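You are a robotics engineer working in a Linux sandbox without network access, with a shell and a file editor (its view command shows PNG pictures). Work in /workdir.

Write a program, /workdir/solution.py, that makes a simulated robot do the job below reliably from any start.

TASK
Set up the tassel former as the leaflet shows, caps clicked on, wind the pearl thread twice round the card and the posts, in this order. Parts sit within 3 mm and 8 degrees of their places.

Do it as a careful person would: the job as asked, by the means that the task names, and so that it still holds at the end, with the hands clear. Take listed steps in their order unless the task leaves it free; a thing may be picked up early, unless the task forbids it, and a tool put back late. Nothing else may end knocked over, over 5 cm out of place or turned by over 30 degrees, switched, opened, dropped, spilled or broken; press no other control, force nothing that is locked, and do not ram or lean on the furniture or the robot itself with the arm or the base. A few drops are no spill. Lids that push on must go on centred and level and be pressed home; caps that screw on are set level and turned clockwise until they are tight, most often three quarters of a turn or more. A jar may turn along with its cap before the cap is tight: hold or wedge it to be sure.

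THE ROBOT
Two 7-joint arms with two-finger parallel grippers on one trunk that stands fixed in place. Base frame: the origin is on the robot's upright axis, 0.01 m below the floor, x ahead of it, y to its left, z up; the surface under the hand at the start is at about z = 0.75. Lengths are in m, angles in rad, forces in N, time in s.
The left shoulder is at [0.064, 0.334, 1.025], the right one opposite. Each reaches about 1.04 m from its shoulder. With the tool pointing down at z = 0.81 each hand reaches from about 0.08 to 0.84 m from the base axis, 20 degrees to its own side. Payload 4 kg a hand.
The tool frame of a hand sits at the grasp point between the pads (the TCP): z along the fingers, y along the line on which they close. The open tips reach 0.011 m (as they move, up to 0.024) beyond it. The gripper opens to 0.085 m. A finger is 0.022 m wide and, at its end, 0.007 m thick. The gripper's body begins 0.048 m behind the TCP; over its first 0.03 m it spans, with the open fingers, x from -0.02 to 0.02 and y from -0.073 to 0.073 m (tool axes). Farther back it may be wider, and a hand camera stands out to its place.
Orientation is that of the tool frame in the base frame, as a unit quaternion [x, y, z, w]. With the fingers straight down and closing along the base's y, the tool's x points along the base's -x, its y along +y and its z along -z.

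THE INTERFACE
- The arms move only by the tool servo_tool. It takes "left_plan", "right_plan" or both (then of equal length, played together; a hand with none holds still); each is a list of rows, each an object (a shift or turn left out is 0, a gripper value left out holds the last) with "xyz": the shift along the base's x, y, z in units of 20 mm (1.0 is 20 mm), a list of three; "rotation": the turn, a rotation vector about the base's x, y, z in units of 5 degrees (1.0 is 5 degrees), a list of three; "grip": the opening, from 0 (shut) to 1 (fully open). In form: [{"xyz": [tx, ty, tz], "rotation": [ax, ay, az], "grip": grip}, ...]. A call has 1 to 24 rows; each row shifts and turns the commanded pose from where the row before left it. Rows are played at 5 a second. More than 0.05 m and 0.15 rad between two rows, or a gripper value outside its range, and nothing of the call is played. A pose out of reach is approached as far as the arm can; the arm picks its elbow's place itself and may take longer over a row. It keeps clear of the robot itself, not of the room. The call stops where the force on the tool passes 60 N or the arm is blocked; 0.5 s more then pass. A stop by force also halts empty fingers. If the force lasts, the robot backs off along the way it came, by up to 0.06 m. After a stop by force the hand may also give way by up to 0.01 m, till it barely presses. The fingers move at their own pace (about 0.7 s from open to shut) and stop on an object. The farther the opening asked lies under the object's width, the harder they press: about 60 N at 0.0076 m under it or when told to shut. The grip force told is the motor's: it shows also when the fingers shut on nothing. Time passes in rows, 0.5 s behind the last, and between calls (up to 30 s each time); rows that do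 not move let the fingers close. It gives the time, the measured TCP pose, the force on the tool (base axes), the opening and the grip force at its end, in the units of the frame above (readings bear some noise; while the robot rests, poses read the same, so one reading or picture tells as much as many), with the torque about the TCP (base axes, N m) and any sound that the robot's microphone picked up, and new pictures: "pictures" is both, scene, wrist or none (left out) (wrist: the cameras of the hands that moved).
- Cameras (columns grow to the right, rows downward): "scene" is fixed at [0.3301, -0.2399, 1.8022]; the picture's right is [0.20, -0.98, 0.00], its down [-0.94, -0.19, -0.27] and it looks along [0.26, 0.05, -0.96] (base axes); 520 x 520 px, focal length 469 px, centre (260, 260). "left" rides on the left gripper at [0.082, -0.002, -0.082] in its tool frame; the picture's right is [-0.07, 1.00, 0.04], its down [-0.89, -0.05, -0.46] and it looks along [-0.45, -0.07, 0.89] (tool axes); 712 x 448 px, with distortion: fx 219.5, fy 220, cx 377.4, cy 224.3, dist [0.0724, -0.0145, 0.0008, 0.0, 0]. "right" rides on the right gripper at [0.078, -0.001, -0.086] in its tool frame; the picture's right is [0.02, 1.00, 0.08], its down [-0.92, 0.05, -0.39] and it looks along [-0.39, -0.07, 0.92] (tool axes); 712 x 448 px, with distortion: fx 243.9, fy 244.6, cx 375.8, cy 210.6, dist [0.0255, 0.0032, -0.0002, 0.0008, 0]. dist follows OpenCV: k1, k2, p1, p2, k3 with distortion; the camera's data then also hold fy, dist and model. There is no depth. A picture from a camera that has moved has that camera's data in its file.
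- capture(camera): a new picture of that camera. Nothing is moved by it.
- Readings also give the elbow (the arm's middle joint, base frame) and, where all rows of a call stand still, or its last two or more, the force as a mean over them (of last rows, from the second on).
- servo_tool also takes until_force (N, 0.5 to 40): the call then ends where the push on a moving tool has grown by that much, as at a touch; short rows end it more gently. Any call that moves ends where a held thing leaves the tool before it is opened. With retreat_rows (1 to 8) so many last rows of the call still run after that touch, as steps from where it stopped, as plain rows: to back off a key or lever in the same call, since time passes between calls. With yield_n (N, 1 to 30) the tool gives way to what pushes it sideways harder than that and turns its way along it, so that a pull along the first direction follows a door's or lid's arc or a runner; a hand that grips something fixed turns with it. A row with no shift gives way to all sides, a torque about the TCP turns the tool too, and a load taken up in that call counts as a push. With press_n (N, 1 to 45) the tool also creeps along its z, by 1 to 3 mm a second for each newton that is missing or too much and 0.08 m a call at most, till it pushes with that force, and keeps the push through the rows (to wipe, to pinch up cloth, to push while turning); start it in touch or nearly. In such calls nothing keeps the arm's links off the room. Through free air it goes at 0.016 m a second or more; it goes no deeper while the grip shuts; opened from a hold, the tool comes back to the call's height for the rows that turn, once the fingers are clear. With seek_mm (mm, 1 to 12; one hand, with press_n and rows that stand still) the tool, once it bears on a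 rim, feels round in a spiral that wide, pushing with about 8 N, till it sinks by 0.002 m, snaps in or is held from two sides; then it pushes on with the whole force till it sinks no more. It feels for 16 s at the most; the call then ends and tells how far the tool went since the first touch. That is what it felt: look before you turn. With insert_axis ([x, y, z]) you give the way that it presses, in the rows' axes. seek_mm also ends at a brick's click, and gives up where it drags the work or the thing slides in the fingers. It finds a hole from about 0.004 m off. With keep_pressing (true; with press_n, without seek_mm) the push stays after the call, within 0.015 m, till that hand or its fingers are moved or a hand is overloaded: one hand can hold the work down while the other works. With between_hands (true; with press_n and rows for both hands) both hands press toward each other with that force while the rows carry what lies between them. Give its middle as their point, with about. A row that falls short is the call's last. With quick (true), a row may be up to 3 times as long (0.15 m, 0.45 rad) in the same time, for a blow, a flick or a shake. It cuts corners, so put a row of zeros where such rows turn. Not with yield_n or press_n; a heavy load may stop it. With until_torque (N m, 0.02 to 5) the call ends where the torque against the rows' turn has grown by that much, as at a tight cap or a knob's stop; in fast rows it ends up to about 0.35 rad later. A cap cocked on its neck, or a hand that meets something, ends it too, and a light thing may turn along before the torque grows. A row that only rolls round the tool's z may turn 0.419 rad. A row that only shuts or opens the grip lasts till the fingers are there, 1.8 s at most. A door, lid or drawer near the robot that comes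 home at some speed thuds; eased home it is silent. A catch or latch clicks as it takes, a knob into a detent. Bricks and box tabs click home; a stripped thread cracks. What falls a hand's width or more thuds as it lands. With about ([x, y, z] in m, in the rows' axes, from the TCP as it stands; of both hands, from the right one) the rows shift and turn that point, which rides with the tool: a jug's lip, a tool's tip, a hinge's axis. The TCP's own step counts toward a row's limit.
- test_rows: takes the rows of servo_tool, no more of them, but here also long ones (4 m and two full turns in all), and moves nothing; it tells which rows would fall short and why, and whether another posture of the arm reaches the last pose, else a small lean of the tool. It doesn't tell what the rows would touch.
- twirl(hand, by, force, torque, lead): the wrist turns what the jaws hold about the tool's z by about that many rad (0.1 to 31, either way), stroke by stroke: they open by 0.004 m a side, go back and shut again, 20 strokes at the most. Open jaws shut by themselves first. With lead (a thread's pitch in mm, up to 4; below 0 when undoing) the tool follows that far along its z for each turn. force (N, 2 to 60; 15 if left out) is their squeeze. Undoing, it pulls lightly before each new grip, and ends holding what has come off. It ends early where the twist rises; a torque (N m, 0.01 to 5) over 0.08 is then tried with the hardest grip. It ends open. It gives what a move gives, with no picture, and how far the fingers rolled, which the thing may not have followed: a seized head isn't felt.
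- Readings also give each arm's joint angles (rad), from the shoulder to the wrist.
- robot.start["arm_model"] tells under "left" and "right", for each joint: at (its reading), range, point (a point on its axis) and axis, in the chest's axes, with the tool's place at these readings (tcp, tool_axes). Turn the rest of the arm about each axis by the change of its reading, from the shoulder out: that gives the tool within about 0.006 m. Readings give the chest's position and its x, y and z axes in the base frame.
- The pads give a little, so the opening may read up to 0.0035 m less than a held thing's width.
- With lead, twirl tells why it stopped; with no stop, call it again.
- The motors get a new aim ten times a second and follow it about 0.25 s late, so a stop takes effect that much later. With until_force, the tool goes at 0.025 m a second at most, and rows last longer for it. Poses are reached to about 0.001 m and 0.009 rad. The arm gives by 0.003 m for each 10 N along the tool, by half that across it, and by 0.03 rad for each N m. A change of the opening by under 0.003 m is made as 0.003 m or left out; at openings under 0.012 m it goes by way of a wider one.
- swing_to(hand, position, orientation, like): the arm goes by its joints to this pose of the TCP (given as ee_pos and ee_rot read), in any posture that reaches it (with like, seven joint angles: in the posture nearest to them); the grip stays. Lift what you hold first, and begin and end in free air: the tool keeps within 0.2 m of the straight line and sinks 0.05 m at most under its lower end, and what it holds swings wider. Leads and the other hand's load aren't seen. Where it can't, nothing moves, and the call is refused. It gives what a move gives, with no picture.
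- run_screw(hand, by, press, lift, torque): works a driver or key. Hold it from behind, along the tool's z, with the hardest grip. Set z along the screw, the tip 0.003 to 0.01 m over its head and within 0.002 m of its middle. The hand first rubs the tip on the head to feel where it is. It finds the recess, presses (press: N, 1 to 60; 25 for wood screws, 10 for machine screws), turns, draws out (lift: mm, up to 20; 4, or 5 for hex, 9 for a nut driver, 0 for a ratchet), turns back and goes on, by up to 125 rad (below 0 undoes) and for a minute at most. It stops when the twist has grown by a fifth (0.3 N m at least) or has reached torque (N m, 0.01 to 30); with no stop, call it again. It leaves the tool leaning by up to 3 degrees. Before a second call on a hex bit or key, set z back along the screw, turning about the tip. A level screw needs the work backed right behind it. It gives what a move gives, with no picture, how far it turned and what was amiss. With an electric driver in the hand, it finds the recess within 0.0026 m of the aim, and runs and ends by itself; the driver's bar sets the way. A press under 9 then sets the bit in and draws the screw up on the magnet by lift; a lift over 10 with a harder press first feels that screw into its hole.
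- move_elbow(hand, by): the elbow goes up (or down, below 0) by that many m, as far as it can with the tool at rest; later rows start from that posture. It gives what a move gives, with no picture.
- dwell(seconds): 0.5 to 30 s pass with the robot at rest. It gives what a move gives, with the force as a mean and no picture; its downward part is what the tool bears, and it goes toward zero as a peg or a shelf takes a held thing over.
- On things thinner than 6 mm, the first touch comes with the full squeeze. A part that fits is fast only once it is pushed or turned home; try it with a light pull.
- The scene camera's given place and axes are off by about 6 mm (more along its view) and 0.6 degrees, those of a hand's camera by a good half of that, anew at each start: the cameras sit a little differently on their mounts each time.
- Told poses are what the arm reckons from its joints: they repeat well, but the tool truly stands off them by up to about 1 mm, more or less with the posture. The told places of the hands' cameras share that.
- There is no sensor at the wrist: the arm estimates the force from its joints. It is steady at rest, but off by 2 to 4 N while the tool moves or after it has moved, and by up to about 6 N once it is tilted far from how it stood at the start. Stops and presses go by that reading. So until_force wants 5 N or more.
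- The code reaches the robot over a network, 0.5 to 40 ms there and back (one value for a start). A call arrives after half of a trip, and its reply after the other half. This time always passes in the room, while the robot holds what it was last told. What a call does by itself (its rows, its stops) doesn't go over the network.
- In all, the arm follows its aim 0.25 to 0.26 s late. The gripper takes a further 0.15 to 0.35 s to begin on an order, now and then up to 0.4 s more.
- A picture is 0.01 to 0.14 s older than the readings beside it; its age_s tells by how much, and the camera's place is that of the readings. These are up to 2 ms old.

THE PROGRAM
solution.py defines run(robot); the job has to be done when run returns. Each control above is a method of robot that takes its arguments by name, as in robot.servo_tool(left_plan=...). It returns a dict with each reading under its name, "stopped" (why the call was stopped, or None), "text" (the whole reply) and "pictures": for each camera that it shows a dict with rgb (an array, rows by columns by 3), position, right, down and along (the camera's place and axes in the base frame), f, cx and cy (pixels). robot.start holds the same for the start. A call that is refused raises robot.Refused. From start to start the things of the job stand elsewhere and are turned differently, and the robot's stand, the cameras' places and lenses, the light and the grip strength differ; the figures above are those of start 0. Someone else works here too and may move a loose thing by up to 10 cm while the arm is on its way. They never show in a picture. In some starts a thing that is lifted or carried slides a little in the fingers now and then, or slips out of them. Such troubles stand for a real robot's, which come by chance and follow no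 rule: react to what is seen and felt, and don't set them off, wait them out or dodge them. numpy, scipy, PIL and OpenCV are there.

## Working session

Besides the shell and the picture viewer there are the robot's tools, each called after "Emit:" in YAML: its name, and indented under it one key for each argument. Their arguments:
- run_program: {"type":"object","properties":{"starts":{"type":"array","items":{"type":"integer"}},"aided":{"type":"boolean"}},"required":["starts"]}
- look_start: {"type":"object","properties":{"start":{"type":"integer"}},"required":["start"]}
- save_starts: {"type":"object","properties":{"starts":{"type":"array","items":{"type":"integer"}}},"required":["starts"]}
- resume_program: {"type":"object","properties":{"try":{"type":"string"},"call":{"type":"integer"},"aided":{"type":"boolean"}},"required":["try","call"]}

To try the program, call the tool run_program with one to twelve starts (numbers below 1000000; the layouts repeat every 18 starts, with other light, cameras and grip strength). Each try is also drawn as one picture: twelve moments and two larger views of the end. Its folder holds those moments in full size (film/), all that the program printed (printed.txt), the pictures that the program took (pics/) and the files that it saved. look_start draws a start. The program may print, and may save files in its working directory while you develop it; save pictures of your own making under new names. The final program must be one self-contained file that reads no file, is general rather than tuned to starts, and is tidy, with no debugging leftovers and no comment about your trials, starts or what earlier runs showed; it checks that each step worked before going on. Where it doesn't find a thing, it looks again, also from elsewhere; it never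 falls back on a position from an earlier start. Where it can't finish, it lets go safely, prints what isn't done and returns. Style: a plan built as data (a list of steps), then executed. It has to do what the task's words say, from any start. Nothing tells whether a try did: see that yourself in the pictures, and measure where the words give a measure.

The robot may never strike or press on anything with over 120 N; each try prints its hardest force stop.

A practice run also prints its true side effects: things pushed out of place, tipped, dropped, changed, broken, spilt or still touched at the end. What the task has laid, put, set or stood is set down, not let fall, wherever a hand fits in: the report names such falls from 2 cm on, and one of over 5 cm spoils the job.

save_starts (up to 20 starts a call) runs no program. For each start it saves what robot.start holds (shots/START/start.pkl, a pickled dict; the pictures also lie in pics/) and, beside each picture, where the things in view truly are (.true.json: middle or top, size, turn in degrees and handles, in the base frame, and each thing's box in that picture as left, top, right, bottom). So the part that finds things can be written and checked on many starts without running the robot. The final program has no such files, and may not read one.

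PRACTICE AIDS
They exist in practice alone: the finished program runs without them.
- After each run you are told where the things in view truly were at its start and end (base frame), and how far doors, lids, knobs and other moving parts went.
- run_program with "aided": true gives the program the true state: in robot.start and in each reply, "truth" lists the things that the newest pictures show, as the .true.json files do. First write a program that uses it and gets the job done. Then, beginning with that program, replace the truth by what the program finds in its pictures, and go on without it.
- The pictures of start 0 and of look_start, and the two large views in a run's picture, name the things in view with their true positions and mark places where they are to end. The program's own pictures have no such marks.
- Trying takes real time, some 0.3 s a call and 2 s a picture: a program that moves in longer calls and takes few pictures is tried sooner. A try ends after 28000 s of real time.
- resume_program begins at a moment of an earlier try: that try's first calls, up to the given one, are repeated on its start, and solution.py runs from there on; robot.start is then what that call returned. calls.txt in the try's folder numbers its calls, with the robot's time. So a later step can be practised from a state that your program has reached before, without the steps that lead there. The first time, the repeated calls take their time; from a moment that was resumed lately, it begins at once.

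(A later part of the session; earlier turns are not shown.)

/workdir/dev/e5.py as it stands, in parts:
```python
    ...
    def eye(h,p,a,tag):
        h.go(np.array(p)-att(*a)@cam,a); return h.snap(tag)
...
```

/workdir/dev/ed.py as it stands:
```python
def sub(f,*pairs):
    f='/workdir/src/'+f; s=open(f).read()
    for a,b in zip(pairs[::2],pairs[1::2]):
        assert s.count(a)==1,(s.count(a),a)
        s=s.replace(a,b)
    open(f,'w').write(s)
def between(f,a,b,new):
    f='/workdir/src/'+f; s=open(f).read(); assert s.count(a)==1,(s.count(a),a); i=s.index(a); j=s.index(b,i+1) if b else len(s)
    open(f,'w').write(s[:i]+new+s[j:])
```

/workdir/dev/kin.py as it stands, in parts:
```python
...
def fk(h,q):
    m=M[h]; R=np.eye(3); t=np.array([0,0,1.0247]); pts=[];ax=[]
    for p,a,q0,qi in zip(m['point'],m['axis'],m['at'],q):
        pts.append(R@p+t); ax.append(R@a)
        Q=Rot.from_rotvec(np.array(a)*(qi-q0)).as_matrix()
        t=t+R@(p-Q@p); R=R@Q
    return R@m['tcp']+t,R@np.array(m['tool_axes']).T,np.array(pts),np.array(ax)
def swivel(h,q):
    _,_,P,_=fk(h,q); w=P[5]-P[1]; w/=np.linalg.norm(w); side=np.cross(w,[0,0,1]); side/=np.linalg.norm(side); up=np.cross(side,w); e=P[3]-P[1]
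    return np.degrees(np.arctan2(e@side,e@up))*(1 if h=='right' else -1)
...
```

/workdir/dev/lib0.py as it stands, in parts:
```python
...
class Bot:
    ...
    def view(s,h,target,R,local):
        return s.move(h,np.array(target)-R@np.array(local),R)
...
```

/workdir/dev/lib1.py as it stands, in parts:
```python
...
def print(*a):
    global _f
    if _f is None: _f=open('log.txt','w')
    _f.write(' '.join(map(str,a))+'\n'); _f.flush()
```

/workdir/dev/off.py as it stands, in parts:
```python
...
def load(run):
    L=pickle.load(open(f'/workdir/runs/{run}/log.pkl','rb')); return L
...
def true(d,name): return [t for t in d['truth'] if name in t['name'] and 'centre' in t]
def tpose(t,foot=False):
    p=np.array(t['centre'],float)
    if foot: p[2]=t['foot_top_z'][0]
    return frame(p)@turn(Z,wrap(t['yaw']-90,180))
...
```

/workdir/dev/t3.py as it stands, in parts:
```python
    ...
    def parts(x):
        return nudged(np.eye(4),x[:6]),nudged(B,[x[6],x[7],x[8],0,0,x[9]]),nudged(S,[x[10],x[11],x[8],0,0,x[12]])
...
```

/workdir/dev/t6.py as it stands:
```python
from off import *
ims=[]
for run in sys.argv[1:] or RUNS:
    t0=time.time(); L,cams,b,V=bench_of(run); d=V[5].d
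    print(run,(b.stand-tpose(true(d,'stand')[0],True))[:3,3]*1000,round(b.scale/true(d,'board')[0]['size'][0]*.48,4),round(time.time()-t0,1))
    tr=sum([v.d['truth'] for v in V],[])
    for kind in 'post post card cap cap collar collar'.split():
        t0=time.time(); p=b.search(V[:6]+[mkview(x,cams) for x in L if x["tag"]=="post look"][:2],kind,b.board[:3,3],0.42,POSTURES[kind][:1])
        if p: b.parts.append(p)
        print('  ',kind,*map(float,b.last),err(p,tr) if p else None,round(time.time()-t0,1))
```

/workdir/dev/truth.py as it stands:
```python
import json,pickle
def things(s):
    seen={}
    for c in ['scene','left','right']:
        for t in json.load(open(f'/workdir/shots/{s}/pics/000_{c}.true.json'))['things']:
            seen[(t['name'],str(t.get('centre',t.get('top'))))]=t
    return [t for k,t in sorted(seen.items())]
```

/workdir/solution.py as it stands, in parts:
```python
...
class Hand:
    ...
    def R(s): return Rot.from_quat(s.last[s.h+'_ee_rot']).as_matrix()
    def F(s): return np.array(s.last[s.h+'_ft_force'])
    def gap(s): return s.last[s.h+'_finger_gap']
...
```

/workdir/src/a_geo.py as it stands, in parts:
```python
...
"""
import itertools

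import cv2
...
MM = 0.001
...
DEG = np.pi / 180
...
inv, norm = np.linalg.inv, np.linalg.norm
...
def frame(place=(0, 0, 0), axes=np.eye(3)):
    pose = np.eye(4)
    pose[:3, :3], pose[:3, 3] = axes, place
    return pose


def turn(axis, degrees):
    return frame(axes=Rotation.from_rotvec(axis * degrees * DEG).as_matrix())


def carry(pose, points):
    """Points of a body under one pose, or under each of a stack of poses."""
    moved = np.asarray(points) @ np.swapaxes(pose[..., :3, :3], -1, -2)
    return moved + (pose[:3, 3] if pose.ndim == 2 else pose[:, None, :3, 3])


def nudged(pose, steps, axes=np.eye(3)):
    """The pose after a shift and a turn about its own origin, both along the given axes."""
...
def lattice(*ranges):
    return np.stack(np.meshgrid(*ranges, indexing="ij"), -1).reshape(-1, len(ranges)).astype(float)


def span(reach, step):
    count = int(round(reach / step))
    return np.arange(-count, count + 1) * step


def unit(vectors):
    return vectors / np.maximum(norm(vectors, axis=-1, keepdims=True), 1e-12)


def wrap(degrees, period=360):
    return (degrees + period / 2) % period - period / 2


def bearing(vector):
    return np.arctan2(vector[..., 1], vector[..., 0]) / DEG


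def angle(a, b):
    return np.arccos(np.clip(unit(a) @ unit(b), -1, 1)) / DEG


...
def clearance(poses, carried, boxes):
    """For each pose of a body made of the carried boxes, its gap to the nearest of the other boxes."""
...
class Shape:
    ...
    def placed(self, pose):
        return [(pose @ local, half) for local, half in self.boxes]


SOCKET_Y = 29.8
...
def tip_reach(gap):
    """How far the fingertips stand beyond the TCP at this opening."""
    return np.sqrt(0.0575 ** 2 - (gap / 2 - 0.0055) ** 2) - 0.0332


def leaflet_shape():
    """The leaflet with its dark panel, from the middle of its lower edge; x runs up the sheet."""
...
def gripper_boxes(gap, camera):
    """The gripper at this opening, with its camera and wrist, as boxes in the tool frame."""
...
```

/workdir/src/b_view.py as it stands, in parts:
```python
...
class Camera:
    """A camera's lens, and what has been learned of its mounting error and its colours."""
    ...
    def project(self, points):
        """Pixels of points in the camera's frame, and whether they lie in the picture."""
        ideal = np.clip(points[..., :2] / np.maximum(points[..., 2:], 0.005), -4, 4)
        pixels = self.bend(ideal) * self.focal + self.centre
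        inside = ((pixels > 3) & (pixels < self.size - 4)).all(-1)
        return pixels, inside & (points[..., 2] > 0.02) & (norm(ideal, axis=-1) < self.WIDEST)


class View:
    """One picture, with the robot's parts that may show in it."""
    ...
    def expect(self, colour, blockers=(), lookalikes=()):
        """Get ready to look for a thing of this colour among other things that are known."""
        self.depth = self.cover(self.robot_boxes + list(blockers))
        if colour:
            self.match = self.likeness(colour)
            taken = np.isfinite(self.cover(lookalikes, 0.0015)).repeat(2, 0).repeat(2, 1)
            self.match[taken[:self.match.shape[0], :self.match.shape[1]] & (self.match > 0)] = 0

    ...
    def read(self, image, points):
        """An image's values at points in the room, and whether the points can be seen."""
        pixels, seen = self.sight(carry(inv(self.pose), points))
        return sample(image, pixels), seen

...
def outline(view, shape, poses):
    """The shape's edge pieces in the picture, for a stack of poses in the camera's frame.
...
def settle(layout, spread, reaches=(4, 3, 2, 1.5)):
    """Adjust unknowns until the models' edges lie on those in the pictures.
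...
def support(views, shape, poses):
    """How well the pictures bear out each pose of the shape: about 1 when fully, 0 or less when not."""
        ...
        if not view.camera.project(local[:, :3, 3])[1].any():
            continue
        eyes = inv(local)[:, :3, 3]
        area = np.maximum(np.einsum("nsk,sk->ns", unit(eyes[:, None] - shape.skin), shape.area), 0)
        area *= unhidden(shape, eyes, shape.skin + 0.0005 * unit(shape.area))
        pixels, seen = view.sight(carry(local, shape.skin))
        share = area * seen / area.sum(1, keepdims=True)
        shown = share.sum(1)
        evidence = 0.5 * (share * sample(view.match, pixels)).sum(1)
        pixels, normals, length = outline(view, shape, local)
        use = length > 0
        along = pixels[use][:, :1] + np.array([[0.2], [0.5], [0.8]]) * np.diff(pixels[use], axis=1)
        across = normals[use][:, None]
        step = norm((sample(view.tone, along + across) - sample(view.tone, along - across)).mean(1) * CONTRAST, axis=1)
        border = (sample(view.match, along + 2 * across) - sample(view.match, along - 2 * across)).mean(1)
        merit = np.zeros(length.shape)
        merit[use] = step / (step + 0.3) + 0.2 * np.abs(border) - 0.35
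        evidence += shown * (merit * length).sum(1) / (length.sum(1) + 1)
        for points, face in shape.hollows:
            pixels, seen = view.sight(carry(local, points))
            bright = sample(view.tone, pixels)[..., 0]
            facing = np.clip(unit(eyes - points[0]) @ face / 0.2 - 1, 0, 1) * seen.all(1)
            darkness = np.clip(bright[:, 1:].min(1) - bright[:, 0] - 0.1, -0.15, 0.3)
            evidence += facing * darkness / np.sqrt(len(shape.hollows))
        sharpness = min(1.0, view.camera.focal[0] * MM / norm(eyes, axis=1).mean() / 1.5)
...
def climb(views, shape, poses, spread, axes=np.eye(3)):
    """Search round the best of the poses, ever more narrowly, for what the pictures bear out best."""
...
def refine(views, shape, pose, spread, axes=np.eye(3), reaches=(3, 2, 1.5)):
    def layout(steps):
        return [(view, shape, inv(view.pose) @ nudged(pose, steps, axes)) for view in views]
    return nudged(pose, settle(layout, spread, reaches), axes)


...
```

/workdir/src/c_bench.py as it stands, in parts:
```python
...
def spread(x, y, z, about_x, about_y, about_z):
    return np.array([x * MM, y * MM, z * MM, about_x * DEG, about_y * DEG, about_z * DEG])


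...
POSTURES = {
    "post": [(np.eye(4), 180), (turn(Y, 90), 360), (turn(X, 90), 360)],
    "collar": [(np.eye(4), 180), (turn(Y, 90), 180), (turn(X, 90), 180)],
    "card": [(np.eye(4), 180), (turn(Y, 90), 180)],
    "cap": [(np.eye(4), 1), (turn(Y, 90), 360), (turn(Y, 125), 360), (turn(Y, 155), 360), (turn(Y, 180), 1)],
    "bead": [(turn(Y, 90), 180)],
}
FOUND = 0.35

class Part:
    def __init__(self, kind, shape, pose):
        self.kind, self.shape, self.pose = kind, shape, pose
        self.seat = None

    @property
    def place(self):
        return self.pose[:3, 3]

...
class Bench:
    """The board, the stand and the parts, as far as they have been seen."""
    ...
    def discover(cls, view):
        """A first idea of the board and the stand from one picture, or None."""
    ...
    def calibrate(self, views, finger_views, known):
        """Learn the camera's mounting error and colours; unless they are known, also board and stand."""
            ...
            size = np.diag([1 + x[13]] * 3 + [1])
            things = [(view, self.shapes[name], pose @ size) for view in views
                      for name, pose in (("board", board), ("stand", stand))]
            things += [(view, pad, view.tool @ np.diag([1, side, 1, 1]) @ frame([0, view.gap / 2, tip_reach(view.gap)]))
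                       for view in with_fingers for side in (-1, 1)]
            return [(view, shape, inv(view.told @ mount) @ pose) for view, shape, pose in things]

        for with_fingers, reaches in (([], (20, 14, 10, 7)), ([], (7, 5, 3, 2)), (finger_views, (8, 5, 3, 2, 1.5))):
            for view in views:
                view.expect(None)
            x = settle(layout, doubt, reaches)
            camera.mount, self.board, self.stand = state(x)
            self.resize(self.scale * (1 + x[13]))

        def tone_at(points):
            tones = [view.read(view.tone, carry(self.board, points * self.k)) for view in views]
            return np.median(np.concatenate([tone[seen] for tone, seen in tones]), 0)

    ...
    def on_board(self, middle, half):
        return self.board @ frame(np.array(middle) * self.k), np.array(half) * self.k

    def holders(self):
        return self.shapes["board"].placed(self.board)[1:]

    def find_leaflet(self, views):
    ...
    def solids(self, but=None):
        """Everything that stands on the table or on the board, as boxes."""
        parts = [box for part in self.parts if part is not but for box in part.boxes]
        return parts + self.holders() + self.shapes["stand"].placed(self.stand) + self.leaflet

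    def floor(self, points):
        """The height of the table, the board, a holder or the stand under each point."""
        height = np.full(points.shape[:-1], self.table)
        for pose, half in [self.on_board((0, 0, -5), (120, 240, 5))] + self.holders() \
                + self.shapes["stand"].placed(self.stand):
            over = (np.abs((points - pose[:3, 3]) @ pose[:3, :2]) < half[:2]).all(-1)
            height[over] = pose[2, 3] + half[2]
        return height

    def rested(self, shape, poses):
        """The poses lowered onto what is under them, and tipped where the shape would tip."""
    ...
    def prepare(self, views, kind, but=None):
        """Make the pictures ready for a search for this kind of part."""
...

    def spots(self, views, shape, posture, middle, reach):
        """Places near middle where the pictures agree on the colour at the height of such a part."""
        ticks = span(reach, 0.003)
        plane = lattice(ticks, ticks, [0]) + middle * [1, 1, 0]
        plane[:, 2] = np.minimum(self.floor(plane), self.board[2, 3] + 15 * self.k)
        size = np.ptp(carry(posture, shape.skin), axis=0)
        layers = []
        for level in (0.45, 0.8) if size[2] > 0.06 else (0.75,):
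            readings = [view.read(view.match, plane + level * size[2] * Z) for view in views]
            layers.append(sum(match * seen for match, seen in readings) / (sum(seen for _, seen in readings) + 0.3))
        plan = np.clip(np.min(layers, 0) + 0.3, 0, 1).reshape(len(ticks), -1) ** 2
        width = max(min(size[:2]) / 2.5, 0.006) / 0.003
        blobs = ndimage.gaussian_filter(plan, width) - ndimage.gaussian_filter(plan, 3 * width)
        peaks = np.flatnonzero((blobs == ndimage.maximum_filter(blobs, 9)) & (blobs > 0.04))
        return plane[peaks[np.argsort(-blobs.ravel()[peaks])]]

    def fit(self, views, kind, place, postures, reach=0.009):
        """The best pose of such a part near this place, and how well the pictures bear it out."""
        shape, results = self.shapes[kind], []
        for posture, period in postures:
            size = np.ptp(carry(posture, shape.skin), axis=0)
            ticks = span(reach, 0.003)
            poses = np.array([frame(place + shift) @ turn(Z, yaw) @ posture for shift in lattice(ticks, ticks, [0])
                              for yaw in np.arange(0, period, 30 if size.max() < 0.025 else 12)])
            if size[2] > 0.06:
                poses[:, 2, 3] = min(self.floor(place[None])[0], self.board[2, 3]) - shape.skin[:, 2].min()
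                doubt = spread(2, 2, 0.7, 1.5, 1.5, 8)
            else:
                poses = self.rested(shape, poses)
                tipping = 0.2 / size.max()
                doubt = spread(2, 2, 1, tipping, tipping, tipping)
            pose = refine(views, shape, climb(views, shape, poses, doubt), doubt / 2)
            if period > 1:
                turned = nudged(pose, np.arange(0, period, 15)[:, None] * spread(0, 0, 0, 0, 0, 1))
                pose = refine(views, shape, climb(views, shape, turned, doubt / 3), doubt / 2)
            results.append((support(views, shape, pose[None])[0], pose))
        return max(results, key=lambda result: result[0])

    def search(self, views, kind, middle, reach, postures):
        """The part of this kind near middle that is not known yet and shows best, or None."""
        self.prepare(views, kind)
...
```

View /workdir/v/a.png

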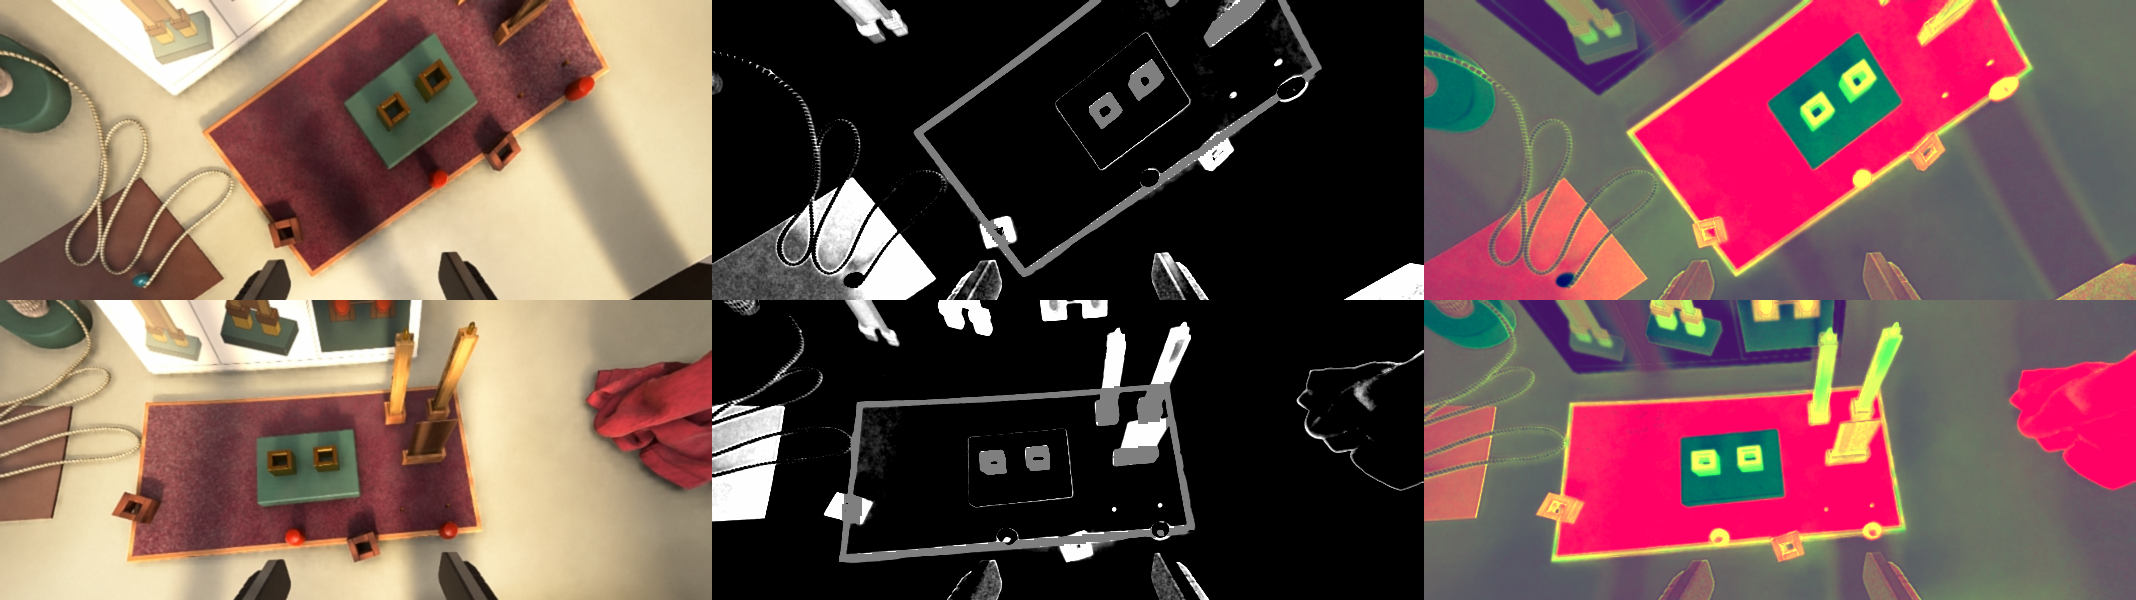

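```bash
cd /workdir/dev; python3 - <<'E'
from ed import *
sub('b_view.py',"evidence = 0.5 * (share","evidence = 0.35 * (share","0.2 * np.abs(border) - 0.35","0.3 * np.abs(border) - 0.35")
between('c_bench.py','    def spots(',None,'''    def spots(self, views, shape, posture, middle, reach):
        """Places near middle where the pictures agree on the colour at the height of such a part."""
        cell = 0.003
        ticks = span(reach, cell)
        plane = lattice(ticks, ticks, [0]) + middle * [1, 1, 0]
        plane[:, 2] = np.minimum(self.floor(plane), self.board[2, 3] + 15 * self.k)
        size = np.ptp(carry(posture, shape.skin), axis=0)
        layers = []
        for level in (0.45, 0.8) if size[2] > 0.06 else (0.75,):
            readings = [view.read(view.match, plane + level * size[2] * Z) for view in views]
            count = sum(seen for _, seen in readings)
            layers.append((sum(match * seen for match, seen in readings) - 0.2) / (count + 0.5))
        plan = np.clip(np.min(layers, 0) + 0.3, 0, 1).reshape(len(ticks), -1) ** 2
        wide = ndimage.grey_opening(ndimage.grey_closing(plan, 4), int((min(size[:2]) + 0.03) / cell))
        plan = np.maximum(plan - ndimage.grey_dilation(wide, 7), 0)
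        blobs = ndimage.gaussian_filter(plan, max(size[:2].mean() / 3, 0.006) / cell)
        peaks = np.flatnonzero((blobs == ndimage.maximum_filter(blobs, 9)) & (blobs > 0.04))
        return plane[peaks[np.argsort(-blobs.ravel()[peaks])]]

    def guesses(self, shape, place, posture, reach, step):
        """Poses in which the shape could rest near this place, and how far off each may be."""
        lie, period = posture
        size, ticks = np.ptp(carry(lie, shape.skin), axis=0), span(reach, step)
        poses = np.array([frame(place + shift) @ turn(Z, yaw) @ lie for shift in lattice(ticks, ticks, [0])
                          for yaw in np.arange(0, period, 30 if size[:2].max() < 0.03 else 12)])
        if size[2] > 0.06:
            poses[:, 2, 3] = min(self.floor(place[None])[0], self.board[2, 3]) - shape.skin[:, 2].min()
            return poses, spread(2, 2, 0.7, 1.5, 1.5, 8)
        tipping = 0.2 / size.max()
        return self.rested(shape, poses), spread(2, 2, 1, tipping, tipping, 6)

    def fit(self, views, shape, place, postures):
        """How well the pictures bear out the shape near this place, and its best pose."""
        results = []
        for posture in postures:
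            poses, doubt = self.guesses(shape, place, posture, 0.007, 0.0035)
            pose = refine(views, shape, climb(views, shape, poses, doubt), doubt / 2)
            if posture[1] > 1:
                turned = nudged(pose, np.arange(0, posture[1], 15)[:, None] * spread(0, 0, 0, 0, 0, 1))
                pose = refine(views, shape, climb(views, shape, turned, doubt / 3), doubt / 2)
            results.append((support(views, shape, pose[None])[0], pose))
        self.last = [round(r[0], 2) for r in results]  #DEV
        return max(results, key=first)

    def search(self, views, kind, middle, reach, postures):
        """The part of this kind near middle that is not known yet and shows best, or None."""
        self.prepare(views, kind)
        shape = self.shapes[kind]
        rough = []
        for posture in postures:
            for spot in self.spots(views, shape, posture[0], middle, reach)[:6]:
                poses = self.guesses(shape, spot, posture, 0.004, 0.004)[0]
                merit = support(views, shape, poses)
                rough.append((merit.max(), poses[merit.argmax(), :3, 3], posture))
        rough.sort(key=first, reverse=True)
        results = [self.fit(views, shape, place, [posture]) for merit, place, posture in rough[:3]
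                   if merit > rough[0][0] - 0.2]
        merit, pose = max(results, key=first, default=(0, None))
        self.last = [round(r[0], 2) for r in results] + [round(r[0], 2) for r in rough]  #DEV
        return Part(kind, shape, pose) if merit > FOUND else None
''')
sub('a_geo.py',"def unit(vectors):",'''def first(items):
    return items[0]


def unit(vectors):''')
sub('c_bench.py','''    "bead": [(turn(Y, 90), 180)],
''','''    "bead": [(turn(Y, 90), 180)],
    "reel": [(np.eye(4), 1)],
''')
E
sed -i 's/collar collar/collar collar reel bead/; s/b.board\[:3,3\],0.42/b.board[:3,3]+(kind in "reel bead")*np.array([.1,.4,0]),0.42/' t6.py;export OMP_NUM_THREADS=1; python3 t6.py 008_start{0,1,4} > /tmp/o1 & python3 t6.py 008_start{7,8,6} >/tmp/o2; wait; cat /tmp/o1 /tmp/o2
```

```text
008_start0 [ 0.71  0.69 -0.55] 0.9988 7.9
   post 0.91 0.72 0.49 0.36 0.23 -0.11 [0.34 0.4  0.04] yaw -1.3 tilt 0/0 1.7
   post 0.77 0.36 0.49 0.36 0.23 -0.11 [ 0.83  0.57 -0.12] yaw 1.0 tilt 0/0 2.1
   card 0.37 0.37 0.22 0.19 -0.0 [192.92 127.33 -10.02] yaw -74.5 tilt 4/3 1.8
   cap 1.08 1.06 0.91 0.76 [1.27 0.05 0.16] yaw -56.9 tilt 7/0 1.5
   cap 1.06 0.76 [0.35 2.71 1.13] yaw 71.5 tilt 22/0 0.8
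   collar 0.86 0.68 0.73 0.57 -0.01 -0.06 -0.14 -0.23 [0.48 0.79 0.48] yaw 0.6 tilt 5/0 3.3
   collar 0.68 0.57 0.0 -0.01 -0.06 -0.14 -0.23 [ 0.26  0.75 -0.38] yaw 1.3 tilt 3/0 2.1
   reel 0.56 0.46 0.07 -0.34 [-196.13 -335.47    7.28] yaw 33.4 tilt 18/0 0.7
   bead 0.66 0.61 [ 1.83  4.27 -2.73] yaw 77.2 tilt 99/0 0.6
008_start1 [-0.53 -0.32 -0.44] 1.0001 9.3
   post 0.86 0.79 0.55 0.46 0.19 0.04 [ 0.39 -0.39 -0.69] yaw 0.3 tilt 0/0 3.4
   post 0.79 0.46 0.19 0.04 [ 0.02  0.59 -0.35] yaw 0.4 tilt 0/0 2.1
   card 0.38 0.23 0.19 0.1 [ 0.76 -0.83 -0.47] yaw -0.2 tilt 2/3 2.4
   cap 0.84 1.02 0.87 0.8 [-0.3   0.56 -0.78] yaw -84.2 tilt 5/0 2.0
   cap 0.84 0.87 [ 0.42  0.11 -1.5 ] yaw -61.3 tilt 2/0 1.4
   collar 0.55 0.7 0.37 0.31 -0.06 [ 0.22  0.64 -1.05] yaw 0.1 tilt 1/0 4.3
   collar 0.55 0.37 -0.06 [-0.71  0.57 -0.9 ] yaw -0.3 tilt 16/16 2.8
   reel 0.47 0.41 0.09 -0.26 [-206.29 -380.19    8.55] yaw 0.1 tilt 17/0 1.3
   bead 0.91 0.92 -0.06 [ 0.24  4.43 -2.77] yaw 88.0 tilt 89/0 1.3
008_start4 [ 1.   -0.13 -0.33] 0.9962 8.1
   post 0.85 0.59 0.67 0.54 0.17 0.09 0.02 [ 0.27  0.15 -0.67] yaw -1.9 tilt 0/0 2.8
   post 0.59 0.54 0.17 0.09 [ 0.44 -0.86 -0.86] yaw -2.4 tilt 0/0 1.9
   card 0.48 0.22 0.26 0.11 [ 0.14 -0.95 -1.55] yaw -0.2 tilt 3/3 2.4
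   cap 1.03 0.95 0.75 -0.11 [1.19 0.18 0.15] yaw -23.4 tilt 3/0 1.5
   cap 0.8 0.75 -0.11 [ 1.9   0.18 -0.94] yaw -35.5 tilt 11/0 1.5
   collar 0.83 0.82 0.52 -0.03 -0.05 -0.12 -0.14 [ 0.46  0.29 -0.37] yaw 0.5 tilt 1/0 3.2
   collar 0.74 0.52 0.04 -0.03 -0.05 -0.12 -0.14 [ 1.19 -0.94 -1.26] yaw 0.3 tilt 3/0 3.1
   reel 0.26 0.2 -0.09 None 1.2
   bead 0.76 0.73 [ 2.47  2.06 -3.38] yaw 2.2 tilt 94/0 1.1
008_start7 [ 0.66  0.74 -1.19] 1.0003 9.4
   post 0.7 0.68 0.68 0.51 0.2 0.03 -0.02 [1.52 0.68 0.63] yaw 0.0 tilt 0/0 3.4
   post 0.7 0.6 0.2 0.03 -0.02 [1.18 0.37 0.41] yaw 0.2 tilt 0/0 2.2
   card 0.48 0.21 0.31 0.12 [ 1.59  1.14 -0.36] yaw 0.4 tilt 1/2 2.7
   cap 1.12 1.12 0.98 0.93 [ 1.27  0.81 -0.35] yaw 6.6 tilt 16/0 1.8
   cap 1.12 0.98 [ 1.47  0.55 -0.32] yaw 88.2 tilt 20/0 1.4
   collar 0.93 0.86 0.46 0.16 0.07 -0.04 [ 0.74  1.72 -2.02] yaw 0.6 tilt 1/0 3.0
   collar 0.78 0.45 0.46 0.36 0.16 0.07 -0.04 [ 0.57  0.4  -1.06] yaw -0.5 tilt 1/0 4.5
   reel 0.35 0.35 0.26 0.1 -0.41 no truth 1.4
   bead 0.83 0.75 [-0.05  3.04 -1.95] yaw 20.3 tilt 101/0 1.3
008_start8 [ 0.33 -0.32 -1.41] 1.0021 8.2
   post 0.84 0.72 0.75 0.55 0.31 0.18 -0.03 -0.06 [-0.   -0.51 -0.16] yaw 0.4 tilt 0/0 2.8
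   post 0.72 0.55 0.31 0.18 0.03 -0.03 -0.06 [ 0.49 -0.46 -0.77] yaw -1.5 tilt 1/0 1.9
   card 0.59 0.58 0.22 0.15 0.14 0.09 0.04 [ 2.86 -1.4  -0.96] yaw -0.6 tilt 1/3 1.6
   cap 1.09 1.09 0.88 [ 0.56 -1.09 -1.29] yaw 62.2 tilt 5/0 0.8
   cap 1.03 0.88 [ 0.38 -0.34 -0.51] yaw -72.9 tilt 3/0 0.9
   collar 0.78 0.62 0.17 0.16 0.15 0.15 0.14 [ 0.33 -0.72 -0.73] yaw -0.2 tilt 23/23 2.0
   collar 0.3 0.2 0.25 0.23 0.17 0.16 0.15 0.15 0.14 None 3.1
   reel 0.54 0.44 -0.03 no truth 0.9
   bead 0.7 0.67 [ 1.45  3.53 -4.1 ] yaw 87.2 tilt 90/67 1.0
008_start6 [ 0.07  0.12 -0.66] 0.9991 8.1
   post 0.8 0.82 0.59 0.54 0.33 0.22 [0.43 0.12 0.57] yaw -0.6 tilt 0/0 2.8
   post 0.8 0.59 0.33 0.22 [0.75 0.61 0.27] yaw -1.4 tilt 0/0 1.9
   card 0.55 0.46 0.16 0.12 -0.06 [ 0.23  0.91 -0.41] yaw -0.9 tilt 2/2 1.8
   cap 1.07 1.18 0.95 0.84 [-0.36  1.02 -0.83] yaw -82.6 tilt 16/0 1.6
   cap 1.07 0.95 [-1.12  1.07 -0.9 ] yaw 22.6 tilt 8/0 1.1
   collar 0.87 0.76 0.72 0.59 -0.04 -0.04 -0.09 [ 0.17  0.51 -0.69] yaw 0.5 tilt 15/14 3.7
   collar 0.76 0.59 -0.04 -0.04 -0.09 [ 0.65  0.28 -0.21] yaw -0.2 tilt 13/15 2.5
   reel 0.55 0.44 0.05 -0.35 [-174.98 -336.76    8.36] yaw -16.2 tilt 20/0 0.8
   bead 1.0 1.0 -0.07 [-0.38  2.47 -2.14] yaw 62.8 tilt 92/0 0.9
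```

```bash
cd /workdir/dev; python3 - <<'E'
from ed import *
sub('c_bench.py',"(blobs > 0.04)","(blobs > 0.008)","middle, reach)[:6]:","middle, reach)[:12]:",
"        for view in views:\n            view.expect(colour,","""        elif colour != "red":
            alike += self.shapes["stand"].placed(self.stand)[:kind == "reel"]
        for view in views:
            view.expect(colour,""")
sub('c_bench.py','''        elif colour != "red":
            alike += self.shapes["stand"].placed(self.stand)[:kind == "reel"]''','''        elif colour == "green":
            alike += self.shapes["stand"].placed(self.stand)''')
from kin import *
np.set_printoptions(precision=3,suppress=True)
for h in ('left','right'):
  for q in ([-0.8,0.85,-1.8,1.9,1.15,1.4,-1.15],[-0.6,1.0,-1.4,1.3,0.5,1.0,1.0]):
    t,R,P,A=fk(h,np.array(q)); u=P[3]-P[1]; f=P[5]-P[3]; print(np.linalg.norm(u),np.linalg.norm(f),P[1]); f/=np.linalg.norm(f); y=np.cross(u,f); y/=np.linalg.norm(y)
    print(h,q[4:],Rot.from_matrix(np.c_[np.cross(y,f),y,f].T@R).as_euler('ZYZ'),swivel(h,np.array(q)))
E
head -c 900 ../runs/008_start0/calls.txt; df -h /workdir | tail -1; du -sh ../runs
```

```text
0.4209031047619924 0.31442349416136495 [0.056 0.334 1.025]
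left [1.15, 1.4, -1.15] [1.124 1.418 1.982] 66.28884813715234
0.42086429786122354 0.3144252159125228 [0.057 0.334 1.025]
left [0.5, 1.0, 1.0] [ 0.504  1.01  -2.163] 64.689383710287
0.42090823342238914 0.31447950125178614 [ 0.056 -0.334  1.025]
right [1.15, 1.4, -1.15] [-1.124  1.418 -1.983] 66.29367594900792
0.42086890655807485 0.314480691062977 [ 0.057 -0.334  1.025]
right [0.5, 1.0, 1.0] [-0.504  1.01   2.163] 64.69233567337407
1 11.2 s swing_to
2 20.0 s swing_to
3 20.0 s capture
4 21.6 s servo_tool
5 21.6 s capture
6 23.1 s servo_tool
7 23.1 s capture
8 24.6 s servo_tool
9 24.7 s capture
10 26.2 s servo_tool
11 26.2 s capture
12 27.7 s servo_tool
13 27.7 s capture
14 29.2 s servo_tool
15 30.6 s servo_tool
16 30.6 s capture
17 32.1 s servo_tool
18 32.1 s capture
19 36.0 s servo_tool
20 36.0 s capture
21 38.2 s servo_tool
22 38.2 s capture
23 40.7 s servo_tool
24 40.7 s capture
25 42.2 s servo_tool
26 42.2 s capture
27 43.5 s servo_tool
28 43.5 s capture
29 44.8 s servo_tool
30 46.1 s servo_tool
31 46.1 s capture
32 48.0 s servo_tool
33 48.0 s capture
34 50.2 s servo_tool
35 50.2 s capture
36 53.2 s servo_tool
37 54.5 s servo_tool
38 54.5 s capture
39 56.0 s servo_tool
40 56.0 s capture
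41 57.7 s servo_tool
42 58.4 s servo_tool
43 61.9 s servo_tool
44 61.9 s capture
45 62.0 s capture
46 64.3 s servo_tool
47 65.4/dev/vda        252G  2.4G   79G   3% /
872M	../runs
```

```bash
cd /workdir; cat > src/d_arm.py <<'E'


# ---------------------------------------------------------------- the arms

WRIST_TO_TCP, UPPER_ARM, FOREARM = 0.3095, 0.421, 0.3144
ELBOW_OUT = 62
ELBOW_OUT_JOINTS = [-0.8, 0.85, -1.8, 1.9, 1.15, 1.4, -1.15]
FULLY_OPEN = 0.085


class Trouble(Exception):
    """Something did not go as planned; the step may be tried again."""


def attitude(heading, lean, roll=0):
    """Tool axes with the fingers leaning from straight down toward a heading, the camera on top."""
    angles = np.stack(np.broadcast_arrays(heading, roll, np.negative(lean)), -1)
    return Rotation.from_euler("ZXY", angles, degrees=True).as_matrix() * [1, -1, -1]


def raised(pose, height):
    return frame(height * Z) @ pose


class Arm:
    """One arm with its gripper and camera, and the part that it holds."""

    def __init__(self, robot, reading, name):
        self.robot, self.reading, self.name = robot, reading, name
        self.side = 1 if name == "left" else -1
        self.shoulder = (np.array(reading["chest position"])
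                         + np.array(reading["arm_model"][name]["point"][1]) @ reading["chest axes"])
        picture = reading["pictures"][name]
        self.camera, self.eye = Camera(picture), carry(inv(self.pose), picture["position"])
        self.other = self.part = self.hold = self.width = None

    def call(self, control, **arguments):
        try:
            reply = getattr(self.robot, control)(**arguments)
        except self.robot.Refused as refusal:
            raise Trouble(f"{control} was refused: {refusal}") from None
        self.reading.update(reply)
        return reply

    def read(self, what):
        return np.array(self.reading[f"{self.name}_{what}"], float)

    @property
    def pose(self):
        return frame(self.read("ee_pos"), Rotation.from_quat(self.read("ee_rot")).as_matrix())

    @property
    def gap(self):
        return float(self.read("finger_gap"))

    @property
    def holding(self):
        return self.part is not None and self.gap > 0.4 * self.width

    def boxes(self, gap=None):
        return gripper_boxes(self.gap if gap is None else gap, self.eye)

    def placed(self, pose=None):
        return [((self.pose if pose is None else pose) @ local, half) for local, half in self.boxes()]

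    def angles(self, poses):
        """Heading, lean and roll, with the heading in the range that this wrist can turn through."""
        euler = Rotation.from_matrix(poses[..., :3, :3] * [1, -1, -1]).as_euler("ZXY", degrees=True)
        middle = -70 * self.side
        return np.stack([wrap(euler[..., 0] - middle) + middle, -euler[..., 2], euler[..., 1]], -1)

    def elbow(self, wrist):
        """Where the elbow is when it stands out to the side."""
        reach = np.clip(norm(wrist - self.shoulder, axis=-1, keepdims=True), 0.2, 0.73)
        line = unit(wrist - self.shoulder)
        out = unit(np.cross(Z, line))
        along = (UPPER_ARM ** 2 - FOREARM ** 2 + reach ** 2) / (2 * reach)
        across = np.cross(line, out) * np.cos(ELBOW_OUT * DEG) + self.side * out * np.sin(ELBOW_OUT * DEG)
        return self.shoulder + along * line + np.sqrt(UPPER_ARM ** 2 - along ** 2) * across

    def strain(self, poses):
        """How awkward each tool pose is for this arm (inf: out of reach)."""
        wrist = poses[:, :3, 3] - WRIST_TO_TCP * poses[:, :3, 2]
        elbow, reach = self.elbow(wrist), norm(wrist - self.shoulder, axis=1)
        forearm = unit(wrist - elbow)
        hinge = unit(np.cross(elbow - self.shoulder, forearm))
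        local = np.stack([np.cross(hinge, forearm), hinge, forearm], 1) @ poses[:, :3, :3]
        bend = np.arccos(np.clip(local[:, 2, 2], -1, 1))
        twist = np.maximum(np.abs(np.arctan2(local[:, 1, 2], local[:, 0, 2])),
                           np.abs(np.arctan2(local[:, 2, 1], local[:, 2, 0])))
        heading = self.angles(poses)[:, 0] * -self.side
        under_shelf = (wrist[:, 2] < 1.28) | (wrist[:, 0] < 0.5)
        fine = ((reach > 0.28) & (reach < 0.724) & (bend > 0.25) & (bend < 1.95) & (twist < 2.8)
                & (np.abs(heading - 70) < 150) & under_shelf & (wrist[:, 0] > 0.2) & (wrist[:, 2] > 0.85))
        cost = (((heading - 30) / 130) ** 2 + np.maximum(reach - 0.67, 0) ** 2 / 0.06 ** 2
                + np.maximum(0.6 - bend, 0) * 2 + np.maximum(twist - 2.3, 0))
        return np.where(fine, cost, np.inf)

    def aimed(self, eye, heading, lean):
        """The tool pose that puts the camera at this place."""
        axes = attitude(heading, lean)
        return frame(eye - axes @ self.eye, axes)

    def between(self, start, end, step):
        """Poses from start to end, close enough together to be rows."""
        a, b = self.angles(start), self.angles(end)
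        count = int(max(norm(end[:3, 3] - start[:3, 3]) / step, norm(b - a) / 7)) + 1
        return [frame(place, attitude(*angles)) for place, angles in
                zip(np.linspace(start[:3, 3], end[:3, 3], count + 1)[1:], np.linspace(a, b, count + 1)[1:])]

    def move(self, legs, gap=None, **options):
        """Go through legs of (pose, step). Tells whether the tool touched something on the way."""
        poses = [self.pose]
        for pose, step in legs:
            poses += self.between(poses[-1], pose, step)
        grip = {} if gap is None else {"grip": gap / FULLY_OPEN}
        rows = [{"xyz": ((b[:3, 3] - a[:3, 3]) / 0.02).tolist(),
                 "rotation": (Rotation.from_matrix(b[:3, :3] @ a[:3, :3].T).as_rotvec() / DEG / 5).tolist(), **grip}
                for a, b in zip(poses, poses[1:])]
        for start in range(0, len(rows), 24):
            reply = self.call("servo_tool", **{f"{self.name}_plan": rows[start:start + 24]}, **options)
            if self.part is not None and not self.holding:
                raise Trouble(f"the {self.part.kind} slipped out of the fingers")
            if reply["stopped"] and "until_force" in options:
                return True
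            if reply["stopped"] or any("out of reach" in key for key in reply):
                raise Trouble(f"the {self.name} arm did not get where it should")
        return False

    def go(self, pose, step=0.02, **options):
        return self.move([(pose, step)], **options)

    def grip(self, gap):
        self.call("servo_tool", **{f"{self.name}_plan": [{"grip": float(np.clip(gap / FULLY_OPEN, 0, 1))}]})

    def swing(self, pose):
        self.call("swing_to", hand=self.name, position=pose[:3, 3].tolist(), like=ELBOW_OUT_JOINTS,
                  orientation=Rotation.from_matrix(pose[:3, :3]).as_quat().tolist())

    def mind_elbow(self):
        """Bring the elbow back out to the side when it has wandered."""
        by = self.elbow(carry(self.pose, -WRIST_TO_TCP * Z))[2] - self.read("elbow")[2]
        if abs(by) > 0.06:
            self.call("move_elbow", hand=self.name, by=float(by))

    def look(self):
        picture = self.call("capture", camera=self.name)["pictures"][self.name]
        return View(self.camera, picture, self.placed() + self.other.placed(), self.pose, self.gap)
E
cat > src/e_plan.py <<'E'


# ---------------------------------------------------------------- choosing a grasp

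class Handling(NamedTuple):
    """How a kind of part is held and put in its place; lengths in mm."""
    widths: dict        # turn of the closing line from the part's y: (width, cost)
    grip_height: float  # of the gripped point, along the part's z
    offset: float       # how far that point may lie off the pads' middle line
    bite: tuple         # how far it lies inside the pads: at least, and at best
    lean: float         # of the fingers, at best
    seat: float = 0     # height of the part's middle over the stand's foot
    entry: float = 0    # height over the seat at which it meets what guides it
    hover: float = 0    # height over the seat at which it is lined up


def all_round(width):
    return {spin: (width, 0) for spin in range(0, 360, 15)}


HANDLING = {
    "post": Handling({0: (18, 0), 180: (18, 0), 90: (14, 0.8), 270: (14, 0.8)}, 39, 8, (2, 12), 30, 72, 20, 28),
    "collar": Handling({0: (37.2, 0), 180: (37.2, 0), 90: (33.2, 1), 270: (33.2, 1)}, 0, 4, (-2, 3), 33, 42, 92, 106),
    "card": Handling({90: (2, 0), 270: (2, 0)}, 31, 0, (4, 4), 22, 88, 80, 92),
    "cap": Handling(all_round(24), -2.5, 8, (2.4, 6), 18, 137, 9, 16),
    "bead": Handling(all_round(18), 0, 7, (2.5, 5), 20),
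}
ROUND = ("cap", "bead")
TWO_SIDED = ("collar", "card")


class Grasp(NamedTuple):
    cost: float
    arm: Arm
    pick: np.ndarray        # the tool pose that takes the part
    width: float
    opening: float
    spin: float             # turn of the closing line from the part's y
    end_lean: float         # the lean at which the part lies as wanted
    put: np.ndarray = None  # the tool pose that sets it down


def seat_pose(bench, kind, side):
    return bench.stand @ frame(np.array([0, side * SOCKET_Y, HANDLING[kind].seat]) * bench.k)


def take_pose(bench, part, axes, width, end_lean, drop):
    """The tool pose with these axes that holds the part deepest while the fingertips clear the
    surface, here and (but for the drop allowed) where it is set down; and that depth in mm."""
    handling = HANDLING[part.kind]
    point = carry(part.pose, handling.grip_height * bench.k * Z)
    bites = lattice(span(handling.offset, 1), [0], np.arange(handling.bite[0], handling.bite[1] + 0.1, 0.4))
    tips = (bites * [-1, 0, 1] * MM)[:, None] + lattice([-0.0105, 0.0105], span(width / 2 + 0.008, width / 2 + 0.008)[::2], [0])
    here = point + tips @ axes.T
    spare = (4 if part.kind == "bead" else 1.2 + 2.5 * (part.misses % 2) * (part.kind == "collar")) * MM
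    end_axes = attitude(0, end_lean)
    underside = ((carry(part.pose, part.shape.skin) - point) @ axes @ end_axes[2]).min()
    fine = ((here[..., 2] > bench.floor(here) + spare) & (tips @ end_axes[2] > underside - drop)).all(1)
    depth = np.minimum(bites[:, 2], 12 - np.abs(bites[:, 0]) * 1.15)
    best = np.where(fine, depth - 0.1 * np.abs(bites[:, 0]), -np.inf).argmax()
    if not fine[best] or depth[best] < handling.bite[0]:
        return None, 0
    return frame(point - axes @ (bites[best] * [1, 0, -1] * MM + tip_reach(width) * Z), axes), depth[best]


def crowding(bench, arm, poses, gap, but):
    """A cost for how near the gripper comes to other things (inf where it would touch them)."""
    room = clearance(poses, arm.boxes(gap), bench.obstacles(but))
    above = clearance(poses, arm.boxes(gap), bench.ground())
    return np.where((room > 0.0015) & (above > -0.0005), (0.003 / np.maximum(room, 0.001)) ** 1.5, np.inf)


def grasps(bench, arm, part, tilt, drop):
    """The best ways to take the part such that it can be set down with its axis at this tilt."""
    handling, axes, found = HANDLING[part.kind], part.pose[:3, :3], []
    if part.kind == "bead":
        axes = turn(Z, bearing(axes[:, 2]))[:3, :3]
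    elif part.kind == "cap":
        level = unit(np.cross(Z + 1e-4 * X, axes[:, 2]))
        axes = np.c_[np.cross(level, axes[:, 2]), level, axes[:, 2]]
    chance = np.random.default_rng(part.misses)
    for spin, (width, cost) in handling.widths.items():
        line, width = axes @ turn(Z, spin)[:3, 1], width * bench.k
        if abs(line[2]) > 0.55:
            continue
        cost += 2 * line[2] ** 2 + 2 * np.sin(spin * DEG) ** 2 * (part.kind == "bead")
        for lean in range(-25, 76, 5):
            tool = attitude(bearing(line) - 90, lean, np.arcsin(line[2]) / DEG)
            axis = axes[:, 2] @ tool
            upright = np.arctan2(axis[0], -axis[2]) / DEG
            end_lean = wrap(upright + tilt - 20, 180 if part.kind in TWO_SIDED else 360) + 20
            if not -50 < end_lean < 80:
                continue
            pick, depth = take_pose(bench, part, tool, width, end_lean, drop)
            if pick is not None:
                total = (cost + abs(end_lean - handling.lean) / 35 + ((lean - 25) / 60) ** 2
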